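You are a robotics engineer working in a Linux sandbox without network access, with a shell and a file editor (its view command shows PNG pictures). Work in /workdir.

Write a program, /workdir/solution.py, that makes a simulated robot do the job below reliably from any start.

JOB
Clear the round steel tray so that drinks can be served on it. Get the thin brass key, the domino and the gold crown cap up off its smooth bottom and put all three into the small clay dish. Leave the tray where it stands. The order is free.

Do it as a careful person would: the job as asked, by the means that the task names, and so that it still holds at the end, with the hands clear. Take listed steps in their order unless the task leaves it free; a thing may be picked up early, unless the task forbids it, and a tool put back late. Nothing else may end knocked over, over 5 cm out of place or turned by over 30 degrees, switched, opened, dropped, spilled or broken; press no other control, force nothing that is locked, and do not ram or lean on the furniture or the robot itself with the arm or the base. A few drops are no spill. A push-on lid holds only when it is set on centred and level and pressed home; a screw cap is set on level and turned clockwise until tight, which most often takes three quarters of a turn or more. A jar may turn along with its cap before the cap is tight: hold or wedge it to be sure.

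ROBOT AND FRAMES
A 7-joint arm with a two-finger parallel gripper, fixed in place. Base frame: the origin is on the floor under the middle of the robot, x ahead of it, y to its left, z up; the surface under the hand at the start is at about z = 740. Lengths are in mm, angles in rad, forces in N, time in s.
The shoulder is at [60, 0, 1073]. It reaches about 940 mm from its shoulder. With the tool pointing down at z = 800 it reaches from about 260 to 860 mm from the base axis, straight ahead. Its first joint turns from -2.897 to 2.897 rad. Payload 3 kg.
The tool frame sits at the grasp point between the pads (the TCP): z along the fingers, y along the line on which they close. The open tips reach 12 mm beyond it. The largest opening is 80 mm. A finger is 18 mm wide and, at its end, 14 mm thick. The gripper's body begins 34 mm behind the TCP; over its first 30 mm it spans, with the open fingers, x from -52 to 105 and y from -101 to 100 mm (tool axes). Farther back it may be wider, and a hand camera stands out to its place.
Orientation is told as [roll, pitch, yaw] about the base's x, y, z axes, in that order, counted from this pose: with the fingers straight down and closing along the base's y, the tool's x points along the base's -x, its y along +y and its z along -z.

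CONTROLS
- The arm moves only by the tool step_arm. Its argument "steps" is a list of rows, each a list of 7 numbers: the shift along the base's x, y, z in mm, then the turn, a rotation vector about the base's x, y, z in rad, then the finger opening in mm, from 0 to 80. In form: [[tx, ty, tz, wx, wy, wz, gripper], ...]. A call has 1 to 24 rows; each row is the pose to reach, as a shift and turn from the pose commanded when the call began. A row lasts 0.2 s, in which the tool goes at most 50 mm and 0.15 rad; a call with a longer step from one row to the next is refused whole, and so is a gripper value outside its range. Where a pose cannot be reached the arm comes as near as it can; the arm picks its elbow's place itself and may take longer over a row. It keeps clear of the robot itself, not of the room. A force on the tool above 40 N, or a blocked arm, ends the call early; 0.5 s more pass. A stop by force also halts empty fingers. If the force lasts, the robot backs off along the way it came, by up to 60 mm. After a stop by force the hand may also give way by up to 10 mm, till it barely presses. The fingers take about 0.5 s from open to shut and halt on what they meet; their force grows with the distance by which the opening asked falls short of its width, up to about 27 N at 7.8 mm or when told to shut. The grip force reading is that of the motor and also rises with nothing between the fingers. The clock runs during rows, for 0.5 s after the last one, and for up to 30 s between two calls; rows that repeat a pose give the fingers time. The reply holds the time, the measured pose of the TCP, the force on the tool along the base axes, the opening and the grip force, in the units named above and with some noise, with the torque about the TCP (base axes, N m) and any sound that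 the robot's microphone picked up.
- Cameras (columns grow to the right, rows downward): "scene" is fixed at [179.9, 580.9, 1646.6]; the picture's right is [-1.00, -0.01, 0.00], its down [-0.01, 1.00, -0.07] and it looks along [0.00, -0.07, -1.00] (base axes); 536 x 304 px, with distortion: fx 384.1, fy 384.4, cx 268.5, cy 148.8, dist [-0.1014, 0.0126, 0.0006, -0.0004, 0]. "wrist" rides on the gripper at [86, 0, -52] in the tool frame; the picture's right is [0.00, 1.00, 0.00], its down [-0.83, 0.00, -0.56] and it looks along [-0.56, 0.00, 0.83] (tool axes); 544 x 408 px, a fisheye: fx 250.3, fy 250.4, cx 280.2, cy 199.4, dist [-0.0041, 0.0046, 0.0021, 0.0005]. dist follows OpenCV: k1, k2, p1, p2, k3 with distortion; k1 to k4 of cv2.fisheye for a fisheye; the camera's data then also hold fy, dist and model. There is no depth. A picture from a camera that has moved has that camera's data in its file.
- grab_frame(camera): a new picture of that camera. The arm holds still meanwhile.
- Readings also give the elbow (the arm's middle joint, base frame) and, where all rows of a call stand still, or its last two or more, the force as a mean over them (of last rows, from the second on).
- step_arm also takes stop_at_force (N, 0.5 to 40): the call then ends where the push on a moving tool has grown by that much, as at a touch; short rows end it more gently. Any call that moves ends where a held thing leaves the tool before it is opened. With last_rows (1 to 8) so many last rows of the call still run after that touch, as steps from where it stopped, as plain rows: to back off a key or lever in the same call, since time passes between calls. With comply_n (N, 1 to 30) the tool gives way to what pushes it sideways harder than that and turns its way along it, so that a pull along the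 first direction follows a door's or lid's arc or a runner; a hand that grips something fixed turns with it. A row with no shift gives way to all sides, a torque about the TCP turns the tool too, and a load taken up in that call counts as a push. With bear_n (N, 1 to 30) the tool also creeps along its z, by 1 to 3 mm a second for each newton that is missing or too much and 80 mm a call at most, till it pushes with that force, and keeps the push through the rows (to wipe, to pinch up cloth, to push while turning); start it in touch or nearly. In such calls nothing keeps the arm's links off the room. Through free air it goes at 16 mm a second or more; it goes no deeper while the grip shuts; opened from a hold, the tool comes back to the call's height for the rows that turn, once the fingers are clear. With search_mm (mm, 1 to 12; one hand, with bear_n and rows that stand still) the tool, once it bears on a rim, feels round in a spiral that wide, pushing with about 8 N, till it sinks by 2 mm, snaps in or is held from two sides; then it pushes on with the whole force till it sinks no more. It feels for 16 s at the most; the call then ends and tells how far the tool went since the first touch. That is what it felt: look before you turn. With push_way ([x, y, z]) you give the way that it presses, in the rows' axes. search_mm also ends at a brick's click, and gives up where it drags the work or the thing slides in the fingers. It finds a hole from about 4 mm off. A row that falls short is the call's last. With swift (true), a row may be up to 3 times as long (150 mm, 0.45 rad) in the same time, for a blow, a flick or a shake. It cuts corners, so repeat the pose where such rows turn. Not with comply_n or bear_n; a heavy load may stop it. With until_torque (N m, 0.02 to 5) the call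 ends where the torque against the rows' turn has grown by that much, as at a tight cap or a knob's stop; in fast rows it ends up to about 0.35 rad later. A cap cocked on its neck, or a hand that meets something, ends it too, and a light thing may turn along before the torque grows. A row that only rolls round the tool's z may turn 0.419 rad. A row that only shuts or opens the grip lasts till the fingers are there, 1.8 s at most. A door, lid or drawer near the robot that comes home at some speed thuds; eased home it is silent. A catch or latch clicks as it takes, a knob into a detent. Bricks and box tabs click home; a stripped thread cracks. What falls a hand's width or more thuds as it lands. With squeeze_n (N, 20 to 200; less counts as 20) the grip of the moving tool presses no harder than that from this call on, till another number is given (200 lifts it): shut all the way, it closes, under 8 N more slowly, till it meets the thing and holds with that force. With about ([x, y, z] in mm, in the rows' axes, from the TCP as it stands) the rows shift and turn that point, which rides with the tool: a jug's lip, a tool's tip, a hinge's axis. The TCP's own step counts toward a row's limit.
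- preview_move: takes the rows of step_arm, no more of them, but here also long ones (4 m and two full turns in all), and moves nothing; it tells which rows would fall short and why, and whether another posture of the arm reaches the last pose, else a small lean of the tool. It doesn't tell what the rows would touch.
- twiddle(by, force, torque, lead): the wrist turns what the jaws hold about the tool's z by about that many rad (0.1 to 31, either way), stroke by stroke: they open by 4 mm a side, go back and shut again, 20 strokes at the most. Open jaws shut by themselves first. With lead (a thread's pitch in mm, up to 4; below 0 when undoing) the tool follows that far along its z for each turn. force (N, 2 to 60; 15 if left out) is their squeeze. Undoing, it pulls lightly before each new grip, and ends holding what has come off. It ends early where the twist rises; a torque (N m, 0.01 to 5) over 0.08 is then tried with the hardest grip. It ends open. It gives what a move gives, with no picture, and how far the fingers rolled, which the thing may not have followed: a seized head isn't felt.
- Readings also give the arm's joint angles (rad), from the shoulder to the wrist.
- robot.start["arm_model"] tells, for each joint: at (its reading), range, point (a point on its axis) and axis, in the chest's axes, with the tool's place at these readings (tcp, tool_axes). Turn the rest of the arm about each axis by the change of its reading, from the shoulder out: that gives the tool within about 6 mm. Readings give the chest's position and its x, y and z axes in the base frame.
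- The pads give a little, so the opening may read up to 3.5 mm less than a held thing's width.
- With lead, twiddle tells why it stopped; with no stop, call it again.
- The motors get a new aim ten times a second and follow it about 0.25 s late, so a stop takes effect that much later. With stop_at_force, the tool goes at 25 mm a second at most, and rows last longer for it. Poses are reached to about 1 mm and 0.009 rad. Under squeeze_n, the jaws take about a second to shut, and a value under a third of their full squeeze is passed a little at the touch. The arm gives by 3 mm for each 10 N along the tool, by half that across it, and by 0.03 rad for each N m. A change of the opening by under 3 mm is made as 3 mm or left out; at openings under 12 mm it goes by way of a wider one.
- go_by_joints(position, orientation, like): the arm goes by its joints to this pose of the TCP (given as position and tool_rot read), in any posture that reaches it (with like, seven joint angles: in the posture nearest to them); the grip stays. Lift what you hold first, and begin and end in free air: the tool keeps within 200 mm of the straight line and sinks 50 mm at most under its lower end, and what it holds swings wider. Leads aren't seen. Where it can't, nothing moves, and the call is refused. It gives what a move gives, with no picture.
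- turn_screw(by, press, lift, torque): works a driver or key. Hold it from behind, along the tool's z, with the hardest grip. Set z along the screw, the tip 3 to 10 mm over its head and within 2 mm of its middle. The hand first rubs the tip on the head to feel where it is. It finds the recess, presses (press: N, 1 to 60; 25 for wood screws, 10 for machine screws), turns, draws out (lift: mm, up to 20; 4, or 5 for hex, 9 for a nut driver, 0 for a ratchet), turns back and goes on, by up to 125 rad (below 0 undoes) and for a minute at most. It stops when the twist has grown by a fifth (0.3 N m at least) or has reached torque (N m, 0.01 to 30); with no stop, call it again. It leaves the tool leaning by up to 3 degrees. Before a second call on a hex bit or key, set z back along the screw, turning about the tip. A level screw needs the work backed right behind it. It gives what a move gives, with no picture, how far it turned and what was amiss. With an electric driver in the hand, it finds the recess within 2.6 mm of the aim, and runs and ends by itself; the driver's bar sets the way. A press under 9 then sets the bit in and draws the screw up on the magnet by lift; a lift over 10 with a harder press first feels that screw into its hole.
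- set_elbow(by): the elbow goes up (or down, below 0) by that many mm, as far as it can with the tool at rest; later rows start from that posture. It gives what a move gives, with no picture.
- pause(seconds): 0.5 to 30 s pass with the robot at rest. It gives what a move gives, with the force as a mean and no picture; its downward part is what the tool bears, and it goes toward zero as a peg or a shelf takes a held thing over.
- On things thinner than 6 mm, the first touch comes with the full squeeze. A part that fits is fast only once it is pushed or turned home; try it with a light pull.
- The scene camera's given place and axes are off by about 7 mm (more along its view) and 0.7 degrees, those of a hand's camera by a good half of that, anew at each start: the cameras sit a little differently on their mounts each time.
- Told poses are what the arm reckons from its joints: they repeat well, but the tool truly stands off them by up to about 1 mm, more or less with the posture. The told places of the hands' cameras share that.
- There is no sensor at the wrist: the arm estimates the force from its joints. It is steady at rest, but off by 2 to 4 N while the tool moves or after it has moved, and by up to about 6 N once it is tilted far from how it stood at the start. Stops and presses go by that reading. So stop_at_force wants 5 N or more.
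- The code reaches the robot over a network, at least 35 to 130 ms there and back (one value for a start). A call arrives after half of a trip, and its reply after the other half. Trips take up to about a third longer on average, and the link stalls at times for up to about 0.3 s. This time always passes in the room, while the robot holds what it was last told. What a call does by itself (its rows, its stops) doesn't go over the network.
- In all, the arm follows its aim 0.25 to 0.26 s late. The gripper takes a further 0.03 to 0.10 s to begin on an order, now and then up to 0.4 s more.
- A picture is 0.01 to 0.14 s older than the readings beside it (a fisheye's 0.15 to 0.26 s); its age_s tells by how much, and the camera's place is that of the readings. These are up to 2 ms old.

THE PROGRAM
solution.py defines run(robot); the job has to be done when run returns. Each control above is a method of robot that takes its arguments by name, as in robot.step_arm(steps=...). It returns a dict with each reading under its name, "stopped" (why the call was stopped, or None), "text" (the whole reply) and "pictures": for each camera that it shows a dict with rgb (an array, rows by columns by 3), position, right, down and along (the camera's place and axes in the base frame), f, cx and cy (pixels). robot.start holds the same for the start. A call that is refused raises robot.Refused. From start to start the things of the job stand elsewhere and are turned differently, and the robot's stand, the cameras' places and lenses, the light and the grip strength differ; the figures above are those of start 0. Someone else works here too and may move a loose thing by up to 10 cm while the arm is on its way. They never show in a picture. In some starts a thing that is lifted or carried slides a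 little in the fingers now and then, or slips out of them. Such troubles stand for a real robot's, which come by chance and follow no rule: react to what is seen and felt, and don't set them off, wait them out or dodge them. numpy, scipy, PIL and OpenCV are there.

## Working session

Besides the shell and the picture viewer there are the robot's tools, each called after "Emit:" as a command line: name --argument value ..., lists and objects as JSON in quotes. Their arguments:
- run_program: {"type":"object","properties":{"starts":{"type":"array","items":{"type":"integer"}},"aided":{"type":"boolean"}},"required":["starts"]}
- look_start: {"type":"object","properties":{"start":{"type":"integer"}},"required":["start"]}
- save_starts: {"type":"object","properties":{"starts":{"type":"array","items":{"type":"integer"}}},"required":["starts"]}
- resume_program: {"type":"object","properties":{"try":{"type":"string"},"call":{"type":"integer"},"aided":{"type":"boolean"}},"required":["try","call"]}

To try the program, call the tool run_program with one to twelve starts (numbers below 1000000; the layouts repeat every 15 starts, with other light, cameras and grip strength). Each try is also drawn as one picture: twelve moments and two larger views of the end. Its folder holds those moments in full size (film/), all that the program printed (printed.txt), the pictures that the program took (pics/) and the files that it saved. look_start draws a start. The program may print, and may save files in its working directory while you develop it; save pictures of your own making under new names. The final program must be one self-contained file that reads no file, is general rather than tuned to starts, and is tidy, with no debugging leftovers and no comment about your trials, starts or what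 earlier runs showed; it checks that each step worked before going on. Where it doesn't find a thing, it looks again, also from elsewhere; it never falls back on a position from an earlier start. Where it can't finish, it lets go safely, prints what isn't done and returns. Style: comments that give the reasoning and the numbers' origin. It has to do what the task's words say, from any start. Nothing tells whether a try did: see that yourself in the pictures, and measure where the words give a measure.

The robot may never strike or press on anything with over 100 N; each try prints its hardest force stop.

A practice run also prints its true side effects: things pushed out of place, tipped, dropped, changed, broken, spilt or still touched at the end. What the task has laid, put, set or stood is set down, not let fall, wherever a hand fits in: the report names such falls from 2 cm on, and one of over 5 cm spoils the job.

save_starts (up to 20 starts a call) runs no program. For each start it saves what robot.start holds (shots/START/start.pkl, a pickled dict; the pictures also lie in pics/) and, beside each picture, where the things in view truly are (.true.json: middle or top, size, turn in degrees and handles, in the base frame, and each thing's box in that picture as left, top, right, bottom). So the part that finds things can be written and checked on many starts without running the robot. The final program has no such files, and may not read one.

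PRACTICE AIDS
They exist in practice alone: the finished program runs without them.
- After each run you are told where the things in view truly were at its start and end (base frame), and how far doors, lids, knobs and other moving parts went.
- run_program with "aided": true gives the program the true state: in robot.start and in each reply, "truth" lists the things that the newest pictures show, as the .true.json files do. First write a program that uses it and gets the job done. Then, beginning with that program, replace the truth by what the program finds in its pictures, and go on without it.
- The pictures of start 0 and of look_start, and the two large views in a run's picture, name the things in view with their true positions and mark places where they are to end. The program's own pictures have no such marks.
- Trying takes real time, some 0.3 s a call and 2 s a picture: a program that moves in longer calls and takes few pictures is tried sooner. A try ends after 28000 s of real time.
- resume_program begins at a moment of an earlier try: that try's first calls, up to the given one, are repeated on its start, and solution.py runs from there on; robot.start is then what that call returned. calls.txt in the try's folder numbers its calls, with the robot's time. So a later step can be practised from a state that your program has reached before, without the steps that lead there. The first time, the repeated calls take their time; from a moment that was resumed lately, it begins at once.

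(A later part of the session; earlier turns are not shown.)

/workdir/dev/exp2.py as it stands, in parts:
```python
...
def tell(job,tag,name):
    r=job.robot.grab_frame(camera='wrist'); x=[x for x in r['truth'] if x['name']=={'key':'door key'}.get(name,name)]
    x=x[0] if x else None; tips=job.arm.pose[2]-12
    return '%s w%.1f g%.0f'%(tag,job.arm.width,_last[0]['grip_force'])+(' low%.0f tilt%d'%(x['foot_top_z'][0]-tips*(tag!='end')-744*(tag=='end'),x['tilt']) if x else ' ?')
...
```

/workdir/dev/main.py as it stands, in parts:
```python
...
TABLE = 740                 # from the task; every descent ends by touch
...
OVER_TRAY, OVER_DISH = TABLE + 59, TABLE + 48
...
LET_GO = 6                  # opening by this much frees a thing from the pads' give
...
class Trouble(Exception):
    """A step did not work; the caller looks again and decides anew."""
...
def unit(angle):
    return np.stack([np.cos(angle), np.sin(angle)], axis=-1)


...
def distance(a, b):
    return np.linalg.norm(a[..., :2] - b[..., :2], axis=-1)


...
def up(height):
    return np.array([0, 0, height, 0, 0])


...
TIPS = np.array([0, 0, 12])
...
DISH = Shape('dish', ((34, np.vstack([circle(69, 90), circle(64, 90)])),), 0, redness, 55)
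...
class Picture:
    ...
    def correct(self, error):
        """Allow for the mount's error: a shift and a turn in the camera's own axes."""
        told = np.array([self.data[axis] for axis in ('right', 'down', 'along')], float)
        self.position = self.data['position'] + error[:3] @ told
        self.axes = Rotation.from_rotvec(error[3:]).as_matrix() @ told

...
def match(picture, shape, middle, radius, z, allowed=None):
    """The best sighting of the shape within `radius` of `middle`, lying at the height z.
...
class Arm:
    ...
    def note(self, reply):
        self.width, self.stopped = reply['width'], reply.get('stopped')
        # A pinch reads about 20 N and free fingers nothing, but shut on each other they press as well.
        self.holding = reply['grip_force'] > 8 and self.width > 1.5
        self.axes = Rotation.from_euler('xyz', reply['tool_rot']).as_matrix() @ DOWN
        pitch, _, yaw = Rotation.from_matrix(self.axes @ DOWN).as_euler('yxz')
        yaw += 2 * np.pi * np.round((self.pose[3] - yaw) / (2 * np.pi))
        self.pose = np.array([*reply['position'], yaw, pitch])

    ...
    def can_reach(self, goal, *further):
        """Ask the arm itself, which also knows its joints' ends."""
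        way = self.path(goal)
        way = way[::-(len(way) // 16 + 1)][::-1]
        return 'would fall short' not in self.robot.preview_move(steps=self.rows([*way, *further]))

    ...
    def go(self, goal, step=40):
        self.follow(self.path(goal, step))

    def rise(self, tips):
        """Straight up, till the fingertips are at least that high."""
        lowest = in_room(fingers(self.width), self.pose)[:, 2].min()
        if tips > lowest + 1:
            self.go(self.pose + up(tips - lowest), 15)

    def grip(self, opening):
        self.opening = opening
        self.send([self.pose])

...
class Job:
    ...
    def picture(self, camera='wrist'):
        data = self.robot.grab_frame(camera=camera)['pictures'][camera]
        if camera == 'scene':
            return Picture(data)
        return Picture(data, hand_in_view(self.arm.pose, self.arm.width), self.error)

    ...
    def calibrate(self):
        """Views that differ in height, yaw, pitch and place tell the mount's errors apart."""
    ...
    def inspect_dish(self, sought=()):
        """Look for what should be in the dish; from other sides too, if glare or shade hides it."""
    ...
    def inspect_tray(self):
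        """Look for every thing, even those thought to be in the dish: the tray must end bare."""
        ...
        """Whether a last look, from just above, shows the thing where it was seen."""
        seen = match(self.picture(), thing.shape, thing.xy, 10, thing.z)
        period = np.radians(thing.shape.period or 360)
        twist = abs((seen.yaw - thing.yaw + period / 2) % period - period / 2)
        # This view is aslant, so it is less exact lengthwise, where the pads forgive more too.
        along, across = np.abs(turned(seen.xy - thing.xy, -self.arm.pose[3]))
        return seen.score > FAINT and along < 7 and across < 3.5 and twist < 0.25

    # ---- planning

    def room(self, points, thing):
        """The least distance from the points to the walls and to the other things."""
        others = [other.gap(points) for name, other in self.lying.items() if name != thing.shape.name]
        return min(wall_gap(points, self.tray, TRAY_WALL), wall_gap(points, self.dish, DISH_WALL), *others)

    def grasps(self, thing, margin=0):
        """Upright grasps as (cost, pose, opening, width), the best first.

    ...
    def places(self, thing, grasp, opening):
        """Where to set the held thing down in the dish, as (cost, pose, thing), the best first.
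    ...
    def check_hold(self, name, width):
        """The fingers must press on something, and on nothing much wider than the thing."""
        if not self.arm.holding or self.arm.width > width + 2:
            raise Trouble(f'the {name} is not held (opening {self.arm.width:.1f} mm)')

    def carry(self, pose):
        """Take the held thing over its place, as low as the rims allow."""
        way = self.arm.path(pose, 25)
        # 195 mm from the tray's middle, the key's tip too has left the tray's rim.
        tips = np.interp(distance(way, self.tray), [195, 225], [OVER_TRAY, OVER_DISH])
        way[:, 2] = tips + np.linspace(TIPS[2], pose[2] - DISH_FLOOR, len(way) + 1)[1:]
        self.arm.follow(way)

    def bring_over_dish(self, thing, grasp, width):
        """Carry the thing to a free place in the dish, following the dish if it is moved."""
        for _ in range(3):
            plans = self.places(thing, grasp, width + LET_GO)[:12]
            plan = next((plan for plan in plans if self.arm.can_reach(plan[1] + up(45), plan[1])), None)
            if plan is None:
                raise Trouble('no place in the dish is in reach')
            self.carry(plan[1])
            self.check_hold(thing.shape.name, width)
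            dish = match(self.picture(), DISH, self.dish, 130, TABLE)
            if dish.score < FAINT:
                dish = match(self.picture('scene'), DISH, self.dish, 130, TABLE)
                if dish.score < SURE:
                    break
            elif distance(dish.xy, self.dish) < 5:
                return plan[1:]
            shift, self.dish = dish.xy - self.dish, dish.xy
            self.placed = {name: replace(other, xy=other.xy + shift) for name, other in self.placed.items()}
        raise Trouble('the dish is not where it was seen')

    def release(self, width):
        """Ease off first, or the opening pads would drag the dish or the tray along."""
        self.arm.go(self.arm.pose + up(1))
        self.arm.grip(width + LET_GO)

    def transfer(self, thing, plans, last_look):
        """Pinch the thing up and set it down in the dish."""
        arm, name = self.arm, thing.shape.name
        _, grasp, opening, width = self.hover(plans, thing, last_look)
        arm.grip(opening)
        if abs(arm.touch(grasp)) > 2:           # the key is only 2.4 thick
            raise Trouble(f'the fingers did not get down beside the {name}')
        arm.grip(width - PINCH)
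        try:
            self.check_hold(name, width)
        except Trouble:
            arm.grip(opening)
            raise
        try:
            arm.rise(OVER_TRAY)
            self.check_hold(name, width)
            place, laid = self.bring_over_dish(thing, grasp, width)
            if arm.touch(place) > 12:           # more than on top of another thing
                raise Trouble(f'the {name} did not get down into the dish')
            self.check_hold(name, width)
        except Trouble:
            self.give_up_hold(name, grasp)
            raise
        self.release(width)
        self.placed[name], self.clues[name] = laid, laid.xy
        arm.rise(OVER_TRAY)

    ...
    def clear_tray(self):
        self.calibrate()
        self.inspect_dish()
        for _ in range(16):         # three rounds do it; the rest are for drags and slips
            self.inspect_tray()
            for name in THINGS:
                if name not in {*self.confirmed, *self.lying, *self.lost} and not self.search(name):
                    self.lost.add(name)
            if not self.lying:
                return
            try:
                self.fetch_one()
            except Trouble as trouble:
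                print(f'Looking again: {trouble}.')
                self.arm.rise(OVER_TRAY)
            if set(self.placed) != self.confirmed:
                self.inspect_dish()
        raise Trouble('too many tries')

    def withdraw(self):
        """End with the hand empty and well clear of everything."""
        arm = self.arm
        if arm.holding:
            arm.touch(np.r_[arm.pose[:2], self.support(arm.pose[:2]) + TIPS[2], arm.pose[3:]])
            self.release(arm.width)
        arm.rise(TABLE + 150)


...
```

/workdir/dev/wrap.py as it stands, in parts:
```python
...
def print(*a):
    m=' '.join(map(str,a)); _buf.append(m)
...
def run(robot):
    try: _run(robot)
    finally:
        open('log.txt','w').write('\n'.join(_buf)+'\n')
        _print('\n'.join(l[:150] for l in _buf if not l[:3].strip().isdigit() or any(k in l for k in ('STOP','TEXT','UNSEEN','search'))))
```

View /workdir/m.png

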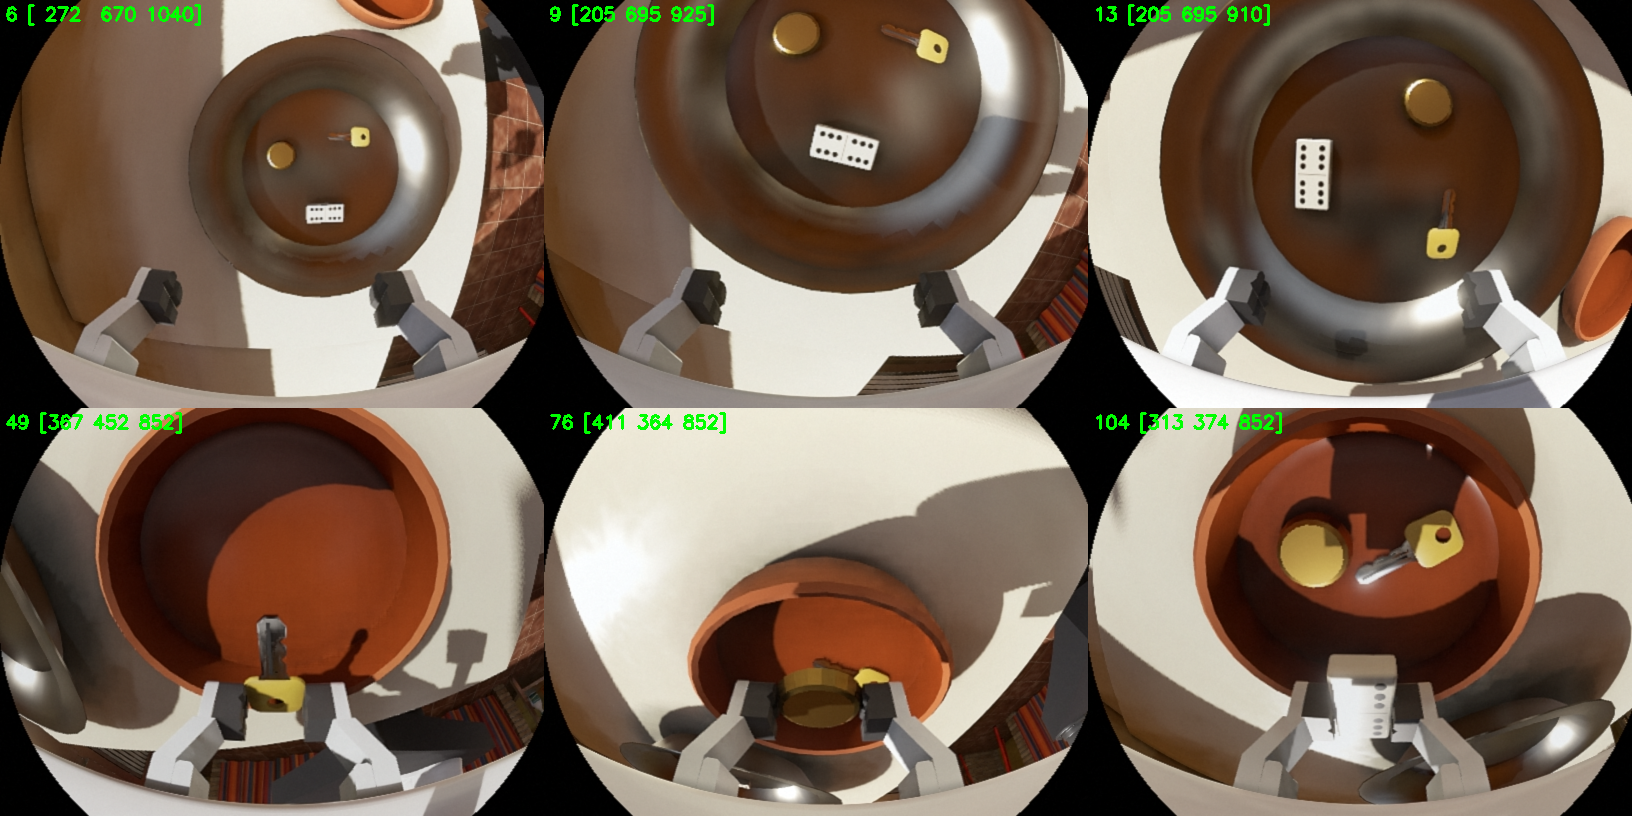

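```bash
cd /workdir; python3 - <<'E'
p='dev/main.py'; s=open(p).read()
def rep(a,b):
    global s
    assert s.count(a)==1,(s.count(a),a); s=s.replace(a,b)
a=s.index("    def bring_over_dish"); b=s.index("    def release(")
s=s[:a]+'''    def bring_over_dish(self, thing, grasp, width, last_look):
        """Carry the thing over the first free place in the dish that is in reach."""
        for _, pose, laid in self.places(thing, grasp, width + LET_GO)[:12]:
            if self.arm.can_reach(pose + up(45), pose):
                self.carry(pose)
                self.check_hold(thing.shape.name, width)
                if last_look and not self.dish_still_there():
                    raise Trouble('the dish is not where it was seen')
                return pose, laid
        raise Trouble('no place in the dish is in reach')

'''+s[b:]
rep('''    # ---- planning
''','''    def dish_still_there(self):
        """From so low, glare may hide its colour and the rim's edges, 5 apart, may be mixed up."""
        seen = match(self.picture(), replace(DISH, colour=None), self.dish, 130, TABLE)
        return distance(seen.xy, self.dish) < 8

    # ---- planning
''')
rep("self.bring_over_dish(thing, grasp, width)","self.bring_over_dish(thing, grasp, width, last_look)")
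rep('''                self.arm.rise(OVER_TRAY)
            if set(self.placed) != self.confirmed:
                self.inspect_dish()
''','''                self.arm.rise(OVER_TRAY)
            self.inspect_dish()
''')
rep('''        self.calibrate()
        self.inspect_dish()
        for _ in range(16):         # three rounds do it; the rest are for drags and slips
            self.inspect_tray()
''','''        self.calibrate()
        for _ in range(16):         # three rounds do it; the rest are for drags and slips
            self.inspect_dish()
            self.inspect_tray()
''')
rep('''                self.arm.rise(OVER_TRAY)
            self.inspect_dish()
''','''                self.arm.rise(OVER_TRAY)
''')
rep("        # A pinch reads about 20 N and free fingers nothing, but shut on each other they press as well.\n","        # A pinch reads about 20 N and free fingers nothing, unless they are shut on each other.\n")
open(p,'w').write(s)
E
sed -n '/def clear_tray/,/too many/p' dev/main.py
cat > dev/fake.py <<'E'

# ---- practice only: let each thing go once, at a random moment of its way
_done=set(); _carry=Job.carry; _bring=Job.bring_over_dish; _cur=[None]; _truth={}
_n0=Arm.note
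def _n(self,reply):
    for x in reply.get('truth',[]): _truth[x['name']]=x
    return _n0(self,reply)
Arm.note=_n
def _b(self,thing,*a):
    _cur[0]=thing.shape.name
    return _bring(self,thing,*a)
def _c(self,pose):
    name=_cur[0]; arm=self.arm
    if name in _done: return _carry(self,pose)
    _done.add(name); rng=np.random.default_rng(int(abs(self.robot.start['position'][0])*10)+len(name)+SEED)
    follow=arm.follow
    def cut(way):
        arm.follow=follow
        k=int(rng.integers(1,min(len(way),21)))
        rows=arm.rows(way[:k+2])
        for r in rows[k:]: r[6]+=12
        arm.note(self.robot.step_arm(steps=rows)); arm.grip(0)
        print(' DROP',name,'tray %.0f dish %.0f'%(distance(way[k],self.tray),distance(way[k],self.dish)))
        raise Trouble('dropped')
    arm.follow=cut
    return _carry(self,pose)
Job.carry=_c; Job.bring_over_dish=_b
_s0=Job.search
def _se(self,name):
    r=_s0(self,name); x=_truth.get({'key':'door key'}.get(name,name))
    if not r: print('   LOST',name,x and (x['centre'],x['yaw'],x['tilt'],round(distance(np.array(x['centre']),self.tray))))
    return r
Job.search=_se
SEED=1
E
sed -i "s/for k in ('STOP','TEXT','UNSEEN','search')/for k in ('STOP','UNSEEN')/" dev/wrap.py
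cat dev/main.py dev/wrap.py dev/fake.py > solution.py
```

```text
    def clear_tray(self):
        self.calibrate()
        for _ in range(16):         # three rounds do it; the rest are for drags and slips
            self.inspect_dish()
            self.inspect_tray()
            for name in THINGS:
                if name not in {*self.confirmed, *self.lying, *self.lost} and not self.search(name):
                    self.lost.add(name)
            if not self.lying:
                return
            try:
                self.fetch_one()
            except Trouble as trouble:
                print(f'Looking again: {trouble}.')
                self.arm.rise(OVER_TRAY)
        raise Trouble('too many tries')
```

Emit:
run_program --starts '[0,1,2,3,4,5,6,7,11,12,13,14]' --aided true

```text
start 0: the program ran to its end; ended at 282 s after 190 calls; force stops 0; side effects: cazuela was pushed out of place; domino was let fall 2 cm into its place; door key was let fall 4 cm into its place; picture: runs/022_start0/film.png
truly, at the start (base frame, mm): domino middle [167.0, 701.0, 749.0], turned 45.0 degrees; small clay dish middle [318.0, 429.0, 757.0], turned -106.0 degrees; crown cap middle [252.0, 688.0, 748.0], turned 45.0 degrees; door key middle [210.0, 617.0, 745.0], turned 45.0 degrees; round tray middle [202.0, 666.0, 763.0], turned 45.0 degrees
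truly, at the end (base frame, mm): domino middle [248.0, 520.0, 751.0], turned -83.0 degrees; small clay dish middle [262.0, 515.0, 757.0], turned -120.0 degrees; crown cap middle [290.0, 520.0, 750.0], turned 78.0 degrees; round tray middle [188.0, 711.0, 763.0], turned 45.0 degrees
 DROP key tray 196 dish 71
Looking again: dropped.
Looking again: the key is not where it was seen.
 DROP crown cap tray 181 dish 101
Looking again: dropped.
 DROP domino tray 239 dish 27
191 STOP stopped in row 8: the held thing left the tool; the commanded pose is now the measured one [234.  610.  810.8] F[-1.0, -0.6, -2.0]
Looking again: stopped in row 8: the held thing left the tool; the commanded pose is now the measured one.
   LOST key ([237.0, 585.0, 741.0], 25.0, 0, 136)
Not done, as not seen in the dish: key.

start 1: the program ran to its end; ended at 298 s after 183 calls; force stops 0; side effects: none; picture: runs/022_start1/film.png
truly, at the start (base frame, mm): domino middle [43.0, 665.0, 749.0], turned 45.0 degrees; small clay dish middle [449.0, 396.0, 757.0], turned -158.0 degrees; crown cap middle [129.0, 652.0, 748.0], turned 45.0 degrees; door key middle [86.0, 581.0, 745.0], turned 45.0 degrees; round tray middle [79.0, 630.0, 763.0], turned 45.0 degrees
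truly, at the end (base frame, mm): domino middle [461.0, 425.0, 751.0], turned -110.0 degrees; small clay dish middle [449.0, 396.0, 757.0], turned -158.0 degrees; crown cap middle [470.0, 373.0, 750.0], turned -89.0 degrees; door key middle [432.0, 393.0, 747.0], turned 11.0 degrees; round tray middle [78.0, 630.0, 763.0], turned 45.0 degrees
Looking again: the key is not held (opening 19.4 mm).
 DROP key tray 250 dish 189
Looking again: dropped.
 DROP crown cap tray 402 dish 43
Looking again: dropped.
 DROP domino tray 66 dish 393
Looking again: dropped.
Done: the key, the domino and the crown cap lie in the dish.

start 2: the program ran to its end; ended at 451 s after 281 calls; force stops 0; side effects: crown tipped; cellar key tipped; crown cap was let fall 3 cm into its place; picture: runs/022_start2/film.png
truly, at the start (base frame, mm): domino middle [173.0, 766.0, 749.0], turned 45.0 degrees; small clay dish middle [429.0, 566.0, 757.0], turned -55.0 degrees; crown cap middle [258.0, 753.0, 748.0], turned 45.0 degrees; door key middle [215.0, 682.0, 745.0], turned 45.0 degrees
truly, at the end (base frame, mm): domino middle [457.0, 579.0, 751.0], turned 22.0 degrees; small clay dish middle [429.0, 566.0, 757.0], turned -55.0 degrees; crown cap middle [416.0, 568.0, 750.0], turned -30.0 degrees; door key middle [430.0, 588.0, 752.0], turned -102.0 degrees; round tray middle [208.0, 732.0, 763.0], turned 45.0 degrees
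 DROP key tray 214 dish 67
Looking again: dropped.
Looking again: the key is not where it was seen.
 DROP crown cap tray 268 dish 30
Looking again: dropped.
 DROP domino tray 232 dish 55
Looking again: dropped.
313 STOP stopped in row 5: the held thing left the tool; the commanded pose is now the measured one [437.3 672.5 811.2] F[1.3, 0.1, 0.6]
Looking again: stopped in row 5: the held thing left the tool; the commanded pose is now the measured one.
383 STOP stopped in row 5: the held thing left the tool; the commanded pose is now the measured one [429.1 686.3 809.8] F[0.6, 2.0, -2.0]
Looking again: stopped in row 5: the held thing left the tool; the commanded pose is now the measured one.
Done: the key, the domino and the crown cap lie in the dish.

start 3: the program ran to its end; ended at 420 s after 260 calls; force stops 0; side effects: none; picture: runs/022_start3/film.png
truly, at the start (base frame, mm): domino middle [124.0, 673.0, 749.0], turned 45.0 degrees; small clay dish middle [282.0, 375.0, 757.0], turned -99.0 degrees; crown cap middle [210.0, 660.0, 748.0], turned 45.0 degrees; door key middle [167.0, 589.0, 745.0], turned 45.0 degrees
truly, at the end (base frame, mm): domino middle [260.0, 395.0, 751.0], turned -36.0 degrees; small clay dish middle [282.0, 375.0, 757.0], turned -99.0 degrees; crown cap middle [307.0, 388.0, 750.0], turned -14.0 degrees; door key middle [269.0, 365.0, 747.0], turned 43.0 degrees; round tray middle [155.0, 644.0, 763.0], turned 44.0 degrees
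Looking again: the key is not held (opening 19.2 mm).
 DROP key tray 209 dish 84
Looking again: dropped.
Looking again: the key is not where it was seen.
 DROP crown cap tray 102 dish 220
Looking again: dropped.
 DROP domino tray 85 dish 214
Looking again: dropped.
Done: the key, the domino and the crown cap lie in the dish.

start 4: the program ran to its end; ended at 220 s after 136 calls; force stops 0; side effects: domino was let fall 3 cm into its place; crown cap was let fall 4 cm into its place; picture: runs/022_start4/film.png
truly, at the start (base frame, mm): domino middle [29.0, 651.0, 749.0], turned 45.0 degrees; small clay dish middle [321.0, 285.0, 757.0], turned 34.0 degrees; crown cap middle [115.0, 638.0, 748.0], turned 45.0 degrees; door key middle [72.0, 567.0, 745.0], turned 45.0 degrees; round tray middle [64.0, 616.0, 763.0], turned 45.0 degrees
truly, at the end (base frame, mm): domino middle [327.0, 297.0, 755.0], turned 11.0 degrees; small clay dish middle [321.0, 285.0, 757.0], turned 34.0 degrees; crown cap middle [331.0, 325.0, 750.0], turned -33.0 degrees; door key middle [303.0, 277.0, 747.0], turned 5.0 degrees; round tray middle [63.0, 617.0, 763.0], turned 45.0 degrees
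 DROP key tray 251 dish 168
Looking again: dropped.
 DROP crown cap tray 410 dish 27
Looking again: dropped.
 DROP domino tray 413 dish 24
Looking again: dropped.
Done: the key, the domino and the crown cap lie in the dish.

start 5: the program ran to its end; ended at 422 s after 264 calls; force stops 0; side effects: none; picture: runs/022_start5/film.png
truly, at the start (base frame, mm): domino middle [112.0, 663.0, 749.0], turned 45.0 degrees; small clay dish middle [456.0, 437.0, 757.0], turned 25.0 degrees; crown cap middle [197.0, 650.0, 748.0], turned 45.0 degrees; door key middle [154.0, 579.0, 745.0], turned 45.0 degrees
truly, at the end (base frame, mm): domino middle [480.0, 442.0, 751.0], turned 13.0 degrees; small clay dish middle [457.0, 437.0, 757.0], turned 25.0 degrees; crown cap middle [435.0, 456.0, 750.0], turned -56.0 degrees; door key middle [435.0, 426.0, 747.0], turned 26.0 degrees; round tray middle [147.0, 628.0, 763.0], turned 45.0 degrees
 34 STOP stopped in row 4: the held thing left the tool; the commanded pose is now the measured one [144.5 568.8 808.2] F[1.3, 0.9, 0.0]
Looking again: stopped in row 4: the held thing left the tool; the commanded pose is now the measured one.
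Looking again: the fingertips did not meet the key.
102 STOP stopped in row 6: the held thing left the tool; the commanded pose is now the measured one [176.6 589.  810.9] F[-0.3, 0.0, 0.5]
Looking again: stopped in row 6: the held thing left the tool; the commanded pose is now the measured one.
 DROP crown cap tray 95 dish 288
Looking again: dropped.
 DROP domino tray 248 dish 129
Looking again: dropped.
 DROP key tray 186 dish 176
Looking again: dropped.
Done: the key, the domino and the crown cap lie in the dish.

start 6: the program ran to its end; ended at 348 s after 216 calls; force stops 0; side effects: crown tipped; picture: runs/022_start6/film.png
truly, at the start (base frame, mm): domino middle [49.0, 600.0, 749.0], turned 45.0 degrees; small clay dish middle [257.0, 364.0, 757.0], turned -3.0 degrees; crown cap middle [134.0, 587.0, 748.0], turned 45.0 degrees; door key middle [92.0, 516.0, 745.0], turned 45.0 degrees; round tray middle [84.0, 565.0, 763.0], turned 45.0 degrees
truly, at the end (base frame, mm): domino middle [256.0, 385.0, 751.0], turned -3.0 degrees; small clay dish middle [257.0, 364.0, 757.0], turned -3.0 degrees; crown cap middle [279.0, 349.0, 750.0], turned 122.0 degrees; door key middle [238.0, 355.0, 747.0], turned 27.0 degrees; round tray middle [83.0, 567.0, 763.0], turned 45.0 degrees
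Looking again: the key is not held (opening 19.4 mm).
 DROP key tray 93 dish 174
Looking again: dropped.
 DROP crown cap tray 151 dish 135
Looking again: dropped.
 DROP domino tray 217 dish 58
Looking again: dropped.
Done: the key, the domino and the crown cap lie in the dish.

start 7: the program ran to its end; ended at 280 s after 178 calls; force stops 1, the hardest at 40 N; side effects: crown cap was let fall 2 cm into its place; picture: runs/022_start7/film.png
truly, at the start (base frame, mm): domino middle [83.0, 634.0, 749.0], turned 45.0 degrees; small clay dish middle [357.0, 429.0, 757.0], turned -63.0 degrees; crown cap middle [168.0, 621.0, 748.0], turned 45.0 degrees; door key middle [125.0, 550.0, 745.0], turned 45.0 degrees; round tray middle [118.0, 599.0, 763.0], turned 45.0 degrees
truly, at the end (base frame, mm): domino middle [344.0, 457.0, 757.0], turned -84.0 degrees; small clay dish middle [357.0, 429.0, 757.0], turned -63.0 degrees; crown cap middle [369.0, 430.0, 751.0], turned -28.0 degrees; door key middle [339.0, 425.0, 747.0], turned 20.0 degrees; round tray middle [118.0, 599.0, 763.0], turned 45.0 degrees
 DROP key tray 203 dish 92
Looking again: dropped.
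 DROP crown cap tray 317 dish 27
Looking again: dropped.
 DROP domino tray 82 dish 217
Looking again: dropped.
225 STOP stopped in row 1: the force on the tool passed its limit at 40 N (the readings are from after the stop); the commanded p [176.7 599.  756.2] 
Looking again: the domino is not held (opening 9.9 mm).
Done: the key, the domino and the crown cap lie in the dish.

start 11: the program ran to its end; ended at 229 s after 139 calls; force stops 0; side effects: cellar key tipped; picture: runs/022_start11/film.png
truly, at the start (base frame, mm): domino middle [22.0, 573.0, 749.0], turned 45.0 degrees; small clay dish middle [406.0, 309.0, 757.0], turned 166.0 degrees; crown cap middle [108.0, 560.0, 748.0], turned 45.0 degrees; door key middle [65.0, 489.0, 745.0], turned 45.0 degrees; round tray middle [57.0, 538.0, 763.0], turned 45.0 degrees
truly, at the end (base frame, mm): domino middle [426.0, 331.0, 751.0], turned -128.0 degrees; small clay dish middle [406.0, 309.0, 757.0], turned 166.0 degrees; crown cap middle [426.0, 284.0, 750.0], turned -144.0 degrees; door key middle [376.0, 320.0, 747.0], turned 67.0 degrees; round tray middle [56.0, 540.0, 763.0], turned 45.0 degrees
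 DROP key tray 370 dish 50
Looking again: dropped.
 DROP crown cap tray 273 dish 165
Looking again: dropped.
 DROP domino tray 330 dish 114
Looking again: dropped.
Done: the key, the domino and the crown cap lie in the dish.

start 12: the program ran to its end; ended at 318 s after 196 calls; force stops 0; side effects: crown tipped; door key was let fall 3 cm into its place; picture: runs/022_start12/film.png
truly, at the start (base frame, mm): domino middle [121.0, 818.0, 749.0], turned 45.0 degrees; small clay dish middle [227.0, 513.0, 757.0], turned -147.0 degrees; crown cap middle [207.0, 805.0, 748.0], turned 45.0 degrees; door key middle [164.0, 733.0, 745.0], turned 45.0 degrees
truly, at the end (base frame, mm): domino middle [212.0, 492.0, 751.0], turned 52.0 degrees; small clay dish middle [227.0, 513.0, 757.0], turned -147.0 degrees; crown cap middle [254.0, 525.0, 750.0], turned 99.0 degrees; door key middle [209.0, 552.0, 747.0], turned 39.0 degrees; round tray middle [156.0, 783.0, 763.0], turned 45.0 degrees
 DROP key tray 269 dish 28
Looking again: dropped.
 DROP crown cap tray 189 dish 98
Looking again: dropped.
 DROP domino tray 135 dish 144
Looking again: dropped.
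Done: the key, the domino and the crown cap lie in the dish.

start 13: the program ran to its end; ended at 290 s after 175 calls; force stops 0; side effects: crown tipped; domino was let fall 4 cm into its place; crown cap was let fall 4 cm into its place; picture: runs/022_start13/film.png
truly, at the start (base frame, mm): domino middle [310.0, 791.0, 749.0], turned 45.0 degrees; small clay dish middle [565.0, 596.0, 757.0], turned 28.0 degrees; crown cap middle [396.0, 778.0, 748.0], turned 45.0 degrees; door key middle [353.0, 707.0, 745.0], turned 45.0 degrees
truly, at the end (base frame, mm): domino middle [555.0, 572.0, 751.0], turned -72.0 degrees; small clay dish middle [565.0, 596.0, 757.0], turned 28.0 degrees; crown cap middle [533.0, 613.0, 750.0], turned 177.0 degrees; door key middle [586.0, 596.0, 747.0], turned -178.0 degrees; round tray middle [347.0, 756.0, 763.0], turned 45.0 degrees
Looking again: the key is not where it was seen.
 DROP key tray 108 dish 162
Looking again: dropped.
 DROP crown cap tray 224 dish 51
Looking again: dropped.
 DROP domino tray 288 dish 30
Looking again: dropped.
Done: the key, the domino and the crown cap lie in the dish.

start 14: the program ran to its end; ended at 328 s after 202 calls; force stops 0; side effects: crown tipped; crown cap was let fall 3 cm into its place; picture: runs/022_start14/film.png
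truly, at the start (base frame, mm): domino middle [75.0, 793.0, 749.0], turned 45.0 degrees; small clay dish middle [381.0, 602.0, 757.0], turned 170.0 degrees; crown cap middle [160.0, 780.0, 748.0], turned 45.0 degrees; door key middle [118.0, 709.0, 745.0], turned 45.0 degrees
truly, at the end (base frame, mm): domino middle [371.0, 622.0, 751.0], turned 26.0 degrees; small clay dish middle [381.0, 602.0, 757.0], turned 170.0 degrees; crown cap middle [340.0, 590.0, 763.0], turned -150.0 degrees; door key middle [401.0, 610.0, 747.0], turned -153.0 degrees; round tray middle [110.0, 758.0, 763.0], turned 45.0 degrees
 DROP key tray 121 dish 199
Looking again: dropped.
Looking again: the key is not where it was seen.
 DROP crown cap tray 286 dish 27
Looking again: dropped.
 DROP domino tray 272 dish 43
Looking again: dropped.
Looking again: the domino is not where it was seen.
Done: the key, the domino and the crown cap lie in the dish.
```

```bash
cd /workdir; cp dev/main.py solution.py; cut -c1-190 runs/022_start0/log.txt | head -50
```

```text
 12 cal [ -0.1  -1.6 -10.8] [ 0.1  0.1 -0.1]
 16 dish [318.5 431.4]: 
 18 tray [203.5 666.5]: key [200.1 607.2] 44 z744 s0.52; dom [167.4 702.4] 45 z744 s0.62; cro [252.9 688.7] 0 z744 s0.62
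 24   grasp key [200.1 607.2 756. ] turn 146 pitch 0 cost 11.1
 31   touch 0.7 w 32.0
 DROP key tray 196 dish 71
Looking again: dropped.
 42 dish [318.7 431.7]: 
 44 tray [203.5 666.5]: dom [167.5 702.5] 45 z744 s0.60; cro [252.7 688.8] 0 z744 s0.56
 57 search key at [275.9 460.5]: key [262.5 497.4] 34 z740 s0.42
Looking again: the key is not where it was seen.
 67 dish [318.5 431.2]: 
 70 tray [203.5 666.5]: dom [167.5 702.5] 45 z744 s0.62; cro [253.1 689. ] 0 z744 s0.62
 82 search key at [262.5 497.4]: key [262.7 497.3] 34 z740 s0.44
 85   grasp cro [253.1 689.  756. ] turn 151 pitch 0 cost -0.4
 92   touch 0.6 w 46.8
 DROP crown cap tray 181 dish 101
Looking again: dropped.
103 dish [318.7 431.5]: 
105 tray [203.5 667.1]: dom [167.4 703. ] 45 z744 s0.61
117 search key at [262.7 497.3]: key [263.  497.4] 36 z740 s0.45
123 search cro at [331.1 509.9]: cro* [364.5 514.3] 0 z740 s0.47
128   grasp cro [364.5 514.3 752. ] turn 31 pitch 0 cost 9.2
134   touch 0.7 w 47.2
142   place [343.4 442.5 758. ] turn 147 pitch 0 rel [24.7 11. ]
147   touch 0.3 w 32.4
153 dish [318.3 431.5]: cro [342.1 443. ] 0 z746 s0.59
156 tray [203.5 667.1]: dom [167.3 703.1] 45 z744 s0.62
167 search key at [263.  497.4]: key [262.4 497.7] 34 z740 s0.44
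171   grasp dom [167.3 703.1 756. ] turn 144 pitch 0 cost -2.4
178   touch 0.5 w 35.3
 DROP domino tray 239 dish 27
191 STOP stopped in row 8: the held thing left the tool; the commanded pose is now the measured one [234.  610.  810.8] F[-1.0, -0.6, -2.0]
Looking again: stopped in row 8: the held thing left the tool; the commanded pose is now the measured one.
195 dish [264.1 517.1]: cro [290.9 520.5] 0 z746 s0.52
199 tray [188.6 711.8]: 
204 search key at [262.4 497.7]: -
217 dish [263.9 516.7]: cro* [289.  520.8] 0 z746 s0.47
222 search key at [188.6 711.8]: -
227 search key at [226.3 614.2]: -
232 search key at [263.9 516.7]: -
239 search key at [299.4 884.5]: -
244 search key at [ 28.8 812.7]: -
250 search key at [-44.4 542.4]: -
255 search key at [153.1 344. ]: -
260 search key at [423.8 415.7]: -
266 search key at [496.9 686. ]: -
   LOST key ([237.0, 585.0, 741.0], 25.0, 0, 136)
272 search dom at [167.3 703.1]: -
278 dish [263.9 517.4]: cro [290.6 521. ] 0 z746 s0.55; dom [249.  521.1] 98 z746 s0.52
```

View /workdir/runs/022_start0/film.png

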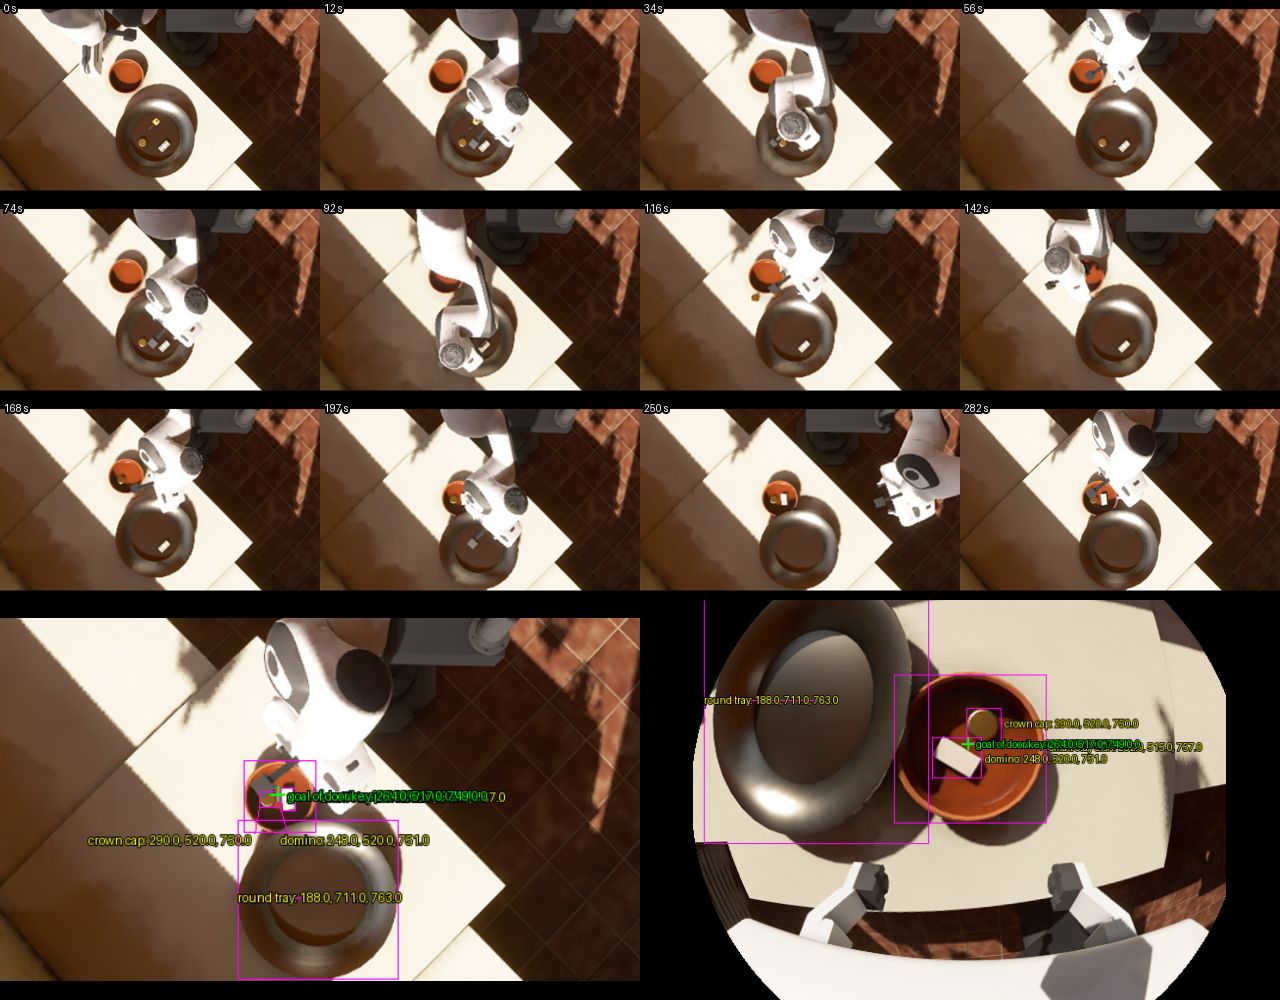

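```bash
cd /workdir; python3 - <<'E'
p='dev/main.py'; s=open(p).read()
def rep(a,b):
    global s
    assert s.count(a)==1,(s.count(a),a); s=s.replace(a,b)
rep('''                self.arm.rise(OVER_TRAY)
        raise Trouble('too many tries')

    def withdraw(self):
        """End with the hand empty and well clear of everything."""
''','''                self.withdraw(OVER_TRAY)
        raise Trouble('too many tries')

    def withdraw(self, tips=TABLE + 150):
        """Set down what the fingers may still hold, and rise clear of everything."""
''')
rep("        arm.rise(TABLE + 150)\n","        arm.rise(tips)\n")
rep('''            arm.rise(OVER_TRAY)
            arm.go(np.r_[grasp[:2], OVER_TRAY + TIPS[2], grasp[3:]], 25)
''','''            # After a knock it may hang by one end, so it goes back higher, by the key's length.
            arm.rise(OVER_DISH + 50)
            arm.go(np.r_[grasp[:2], arm.pose[2], grasp[3:]], 25)
''') if False else None
open(p,'w').write(s)
E
cat > dev/fake2.py <<'E'

# ---- practice only: misplace the believed dish once for each thing
_seen=set(); _tr=Job.transfer
def _t2(self,thing,plans,last_look):
    if thing.shape.name not in _seen:
        _seen.add(thing.shape.name); rng=np.random.default_rng(int(abs(self.robot.start['position'][0])*10)+len(_seen))
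        shift=rng.uniform(20,100)*unit(rng.uniform(0,6.28)); self.dish=self.dish+shift
        self.placed={n:replace(o,xy=o.xy+shift) for n,o in self.placed.items()}
        print(' SHIFT',thing.shape.name,shift)
    return _tr(self,thing,plans,last_look)
Job.transfer=_t2
E
cat dev/main.py dev/wrap.py dev/fake2.py > solution.py
```

```text
(no output)
```

Emit:
run_program --starts '[4,6,13]' --aided true

```text
start 4: the program ran to its end; ended at 322 s after 182 calls; force stops 0; side effects: none; picture: runs/023_start4/film.png
truly, at the start (base frame, mm): domino middle [29.0, 651.0, 749.0], turned 45.0 degrees; small clay dish middle [321.0, 285.0, 757.0], turned 34.0 degrees; crown cap middle [115.0, 638.0, 748.0], turned 45.0 degrees; door key middle [72.0, 567.0, 745.0], turned 45.0 degrees; round tray middle [64.0, 616.0, 763.0], turned 45.0 degrees
truly, at the end (base frame, mm): domino middle [330.0, 312.0, 751.0], turned -108.0 degrees; small clay dish middle [321.0, 285.0, 757.0], turned 35.0 degrees; crown cap middle [338.0, 265.0, 750.0], turned -33.0 degrees; door key middle [301.0, 279.0, 747.0], turned 14.0 degrees; round tray middle [61.0, 621.0, 763.0], turned 45.0 degrees
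 SHIFT key [ 38.5 -57.4]
Looking again: the dish is not where it was seen.
 SHIFT crown cap [-41.9  84.3]
Looking again: the dish is not where it was seen.
 SHIFT domino [-39.8 -40.9]
Looking again: the dish is not where it was seen.
Done: the key, the domino and the crown cap lie in the dish.

start 6: the program ran to its end; ended at 268 s after 158 calls; force stops 0; side effects: none; picture: runs/023_start6/film.png
truly, at the start (base frame, mm): domino middle [49.0, 600.0, 749.0], turned 45.0 degrees; small clay dish middle [257.0, 364.0, 757.0], turned -3.0 degrees; crown cap middle [134.0, 587.0, 748.0], turned 45.0 degrees; door key middle [92.0, 516.0, 745.0], turned 45.0 degrees; round tray middle [84.0, 565.0, 763.0], turned 45.0 degrees
truly, at the end (base frame, mm): domino middle [257.0, 392.0, 751.0], turned -93.0 degrees; small clay dish middle [257.0, 364.0, 757.0], turned -3.0 degrees; crown cap middle [278.0, 349.0, 750.0], turned -33.0 degrees; door key middle [239.0, 356.0, 747.0], turned 27.0 degrees; round tray middle [85.0, 564.0, 763.0], turned 45.0 degrees
 SHIFT key [-10.4  21.6]
Looking again: the dish is not where it was seen.
 SHIFT crown cap [23.  -5.3]
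Looking again: the dish is not where it was seen.
 SHIFT domino [ 1.3 53.8]
Looking again: the dish is not where it was seen.
Done: the key, the domino and the crown cap lie in the dish.

start 13: the program ran to its end; ended at 338 s after 201 calls; force stops 0; side effects: none; picture: runs/023_start13/film.png
truly, at the start (base frame, mm): domino middle [310.0, 791.0, 749.0], turned 45.0 degrees; small clay dish middle [565.0, 596.0, 757.0], turned 28.0 degrees; crown cap middle [396.0, 778.0, 748.0], turned 45.0 degrees; door key middle [353.0, 707.0, 745.0], turned 45.0 degrees
truly, at the end (base frame, mm): domino middle [565.0, 620.0, 751.0], turned 29.0 degrees; small clay dish middle [565.0, 596.0, 757.0], turned 28.0 degrees; crown cap middle [587.0, 567.0, 750.0], turned -51.0 degrees; door key middle [545.0, 592.0, 747.0], turned 13.0 degrees; round tray middle [345.0, 757.0, 763.0], turned 45.0 degrees
 SHIFT key [-52.2 -10.5]
Looking again: the fingers did not get down beside the key.
 SHIFT crown cap [-41.7 -20.4]
Looking again: the dish is not where it was seen.
Looking again: there is no way to get at the domino.
 SHIFT domino [-40.1 -28.9]
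Looking again: the dish is not where it was seen.
Done: the key, the domino and the crown cap lie in the dish.
```

```bash
cd /workdir; cp dev/main.py solution.py; cut -c1-190 runs/023_start13/log.txt | head -42; grep -h -A1 "grasp key" runs/02[0-3]*/log.txt | grep -v '^--' | paste - - | awk '{print $(NF-5), $(NF-2)}' | sort -n | tr '\n' ';'
```

```text
 10 cal [-4.5  3.8  3.5] [-0.3 -0.5  0.2]
 15 dish [562.4 596.3]: 
 17 tray [345.7 756.3]: key [342.9 697.5] 45 z744 s0.54; dom [309.7 792.3] 45 z744 s0.66; cro [395.  778.8] 0 z744 s0.50
 SHIFT key [-52.2 -10.5]
 24   grasp key [342.9 697.5 756. ] turn 157 pitch 0 cost 9.2
 31   touch 2.3 w 31.8
Looking again: the fingers did not get down beside the key.
 37 dish [562.9 596.3]: 
 39 tray [345.7 756.3]: key [320.5 717.9] 45 z744 s0.58; dom [310.3 792.3] 45 z744 s0.63; cro [395.5 779.1] 0 z744 s0.45
 46   grasp key [320.5 717.9 756. ] turn 155 pitch 0 cost -2.4
 53   touch 0.5 w 36.0
 59   place [531.  587.9 758. ] turn 144 pitch 0 rel [-31.9  -8.5]
 65   touch 0.1 w 22.0
 71 dish [562.9 596. ]: key [531.3 589.8] 14 z746 s0.43
 75 tray [346.3 756.3]: dom [310.1 792.1] 45 z744 s0.64; cro [396.3 778.3] 0 z744 s0.44
 81   drag cro [397.9 780.  766.8] turn 160 pitch 28 cost 2.6
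 89   touch -0.2 w 0.0
 97 dish [562.6 596.3]: key [531.2 590. ] 15 z746 s0.39
101 tray [345.7 756.3]: dom [309.9 792.1] 45 z744 s0.64; cro [340.9 723.7] 0 z744 s0.51
 SHIFT crown cap [-41.7 -20.4]
108   grasp cro [340.9 723.7 756. ] turn 156 pitch 0 cost -0.2
115   touch 0.4 w 46.9
133   touch 0.4 w 32.9
Looking again: the dish is not where it was seen.
141 dish [563.1 596.2]: key [531.2 589.8] 16 z746 s0.42
145 tray [346.3 756.3]: dom [310.3 792.3] 45 z744 s0.64; cro [340.3 723.6] 0 z744 s0.53
Looking again: there is no way to get at the domino.
152 dish [562.8 596.2]: key [531.5 590. ] 16 z746 s0.38
156 tray [346.3 756.3]: dom [310.5 792.3] 45 z744 s0.66; cro [340.4 723.7] 0 z744 s0.53
163   grasp cro [340.4 723.7 756. ] turn 156 pitch 0 cost -0.2
170   touch 0.1 w 46.9
176   place [581.9 577.1 758. ] turn 87 pitch 0 rel [ 19.  -19.1]
182   touch 0.2 w 32.9
189 dish [563.1 596.2]: key [531.4 590. ] 14 z746 s0.42; cro [581.3 579. ] 0 z746 s0.55
193 tray [346.3 756.9]: dom [310.3 792.6] 45 z744 s0.63
200   drag dom [313.7 795.2 768.4] turn 145 pitch 20 cost 1.9
207   touch 0.2 w 0.0
215 dish [562.6 596.2]: key [531.1 590. ] 15 z746 s0.41; cro [581.2 579. ] 0 z746 s0.58
219 tray [345.7 756.9]: dom [301.3 752.1] 45 z744 s0.50
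225   drag dom [306.7 756.2 767.4] turn 145 pitch 10 cost 1.0
233   touch 0.2 w 0.0
239 dish [562.9 596.2]: key [531.3 590. ] 15 z746 s0.41; cro [581.7 579. ] 0 z746 s0.55
-2.5 -0.4;-2.5 0.5;-2.4 0.1;-2.4 0.5;-2.4 0.5;-2.4 0.5;-2.4 0.5;-2.3 0.2;-2.3 0.2;-2.3 0.4;-2.3 0.5;-2.3 1.0;-2.2 0.4;-2.2 0.7;-2.2 0.8;-2.1 0.4;-2.0 0.8;-0.5 0.4;-0.4 0.1;-0.4 0.2;-0.4 0.2;-0.4 0.3;-0.4 0.3;-0.4 0.4;-0.2 0.8;0.7 -0.3;0.8 0.1;0.8 0.6;1.4 0.1;3.5 0.4;5.5 0.5;6.0 0.3;6.9 0.0;8.0 0.3;8.1 0.6;8.3 0.3;8.4 0.1;9.2 2.3;9.5 0.4;9.7 0.2;9.9 0.0;10.0 0.4;10.1 0.5;10.3 0.0;10.4 0.2;10.4 0.5;10.5 0.2;10.5 0.5;10.6 0.1;10.6 0.2;10.8 0.2;10.8 0.3;11.1 0.1;11.1 0.2;11.1 0.2;11.1 0.7;11.3 0.3;11.5 0.3;11.8 0.3;11.9 0.4;11.9 0.4;11.9 0.4;12.2 0.7;
```

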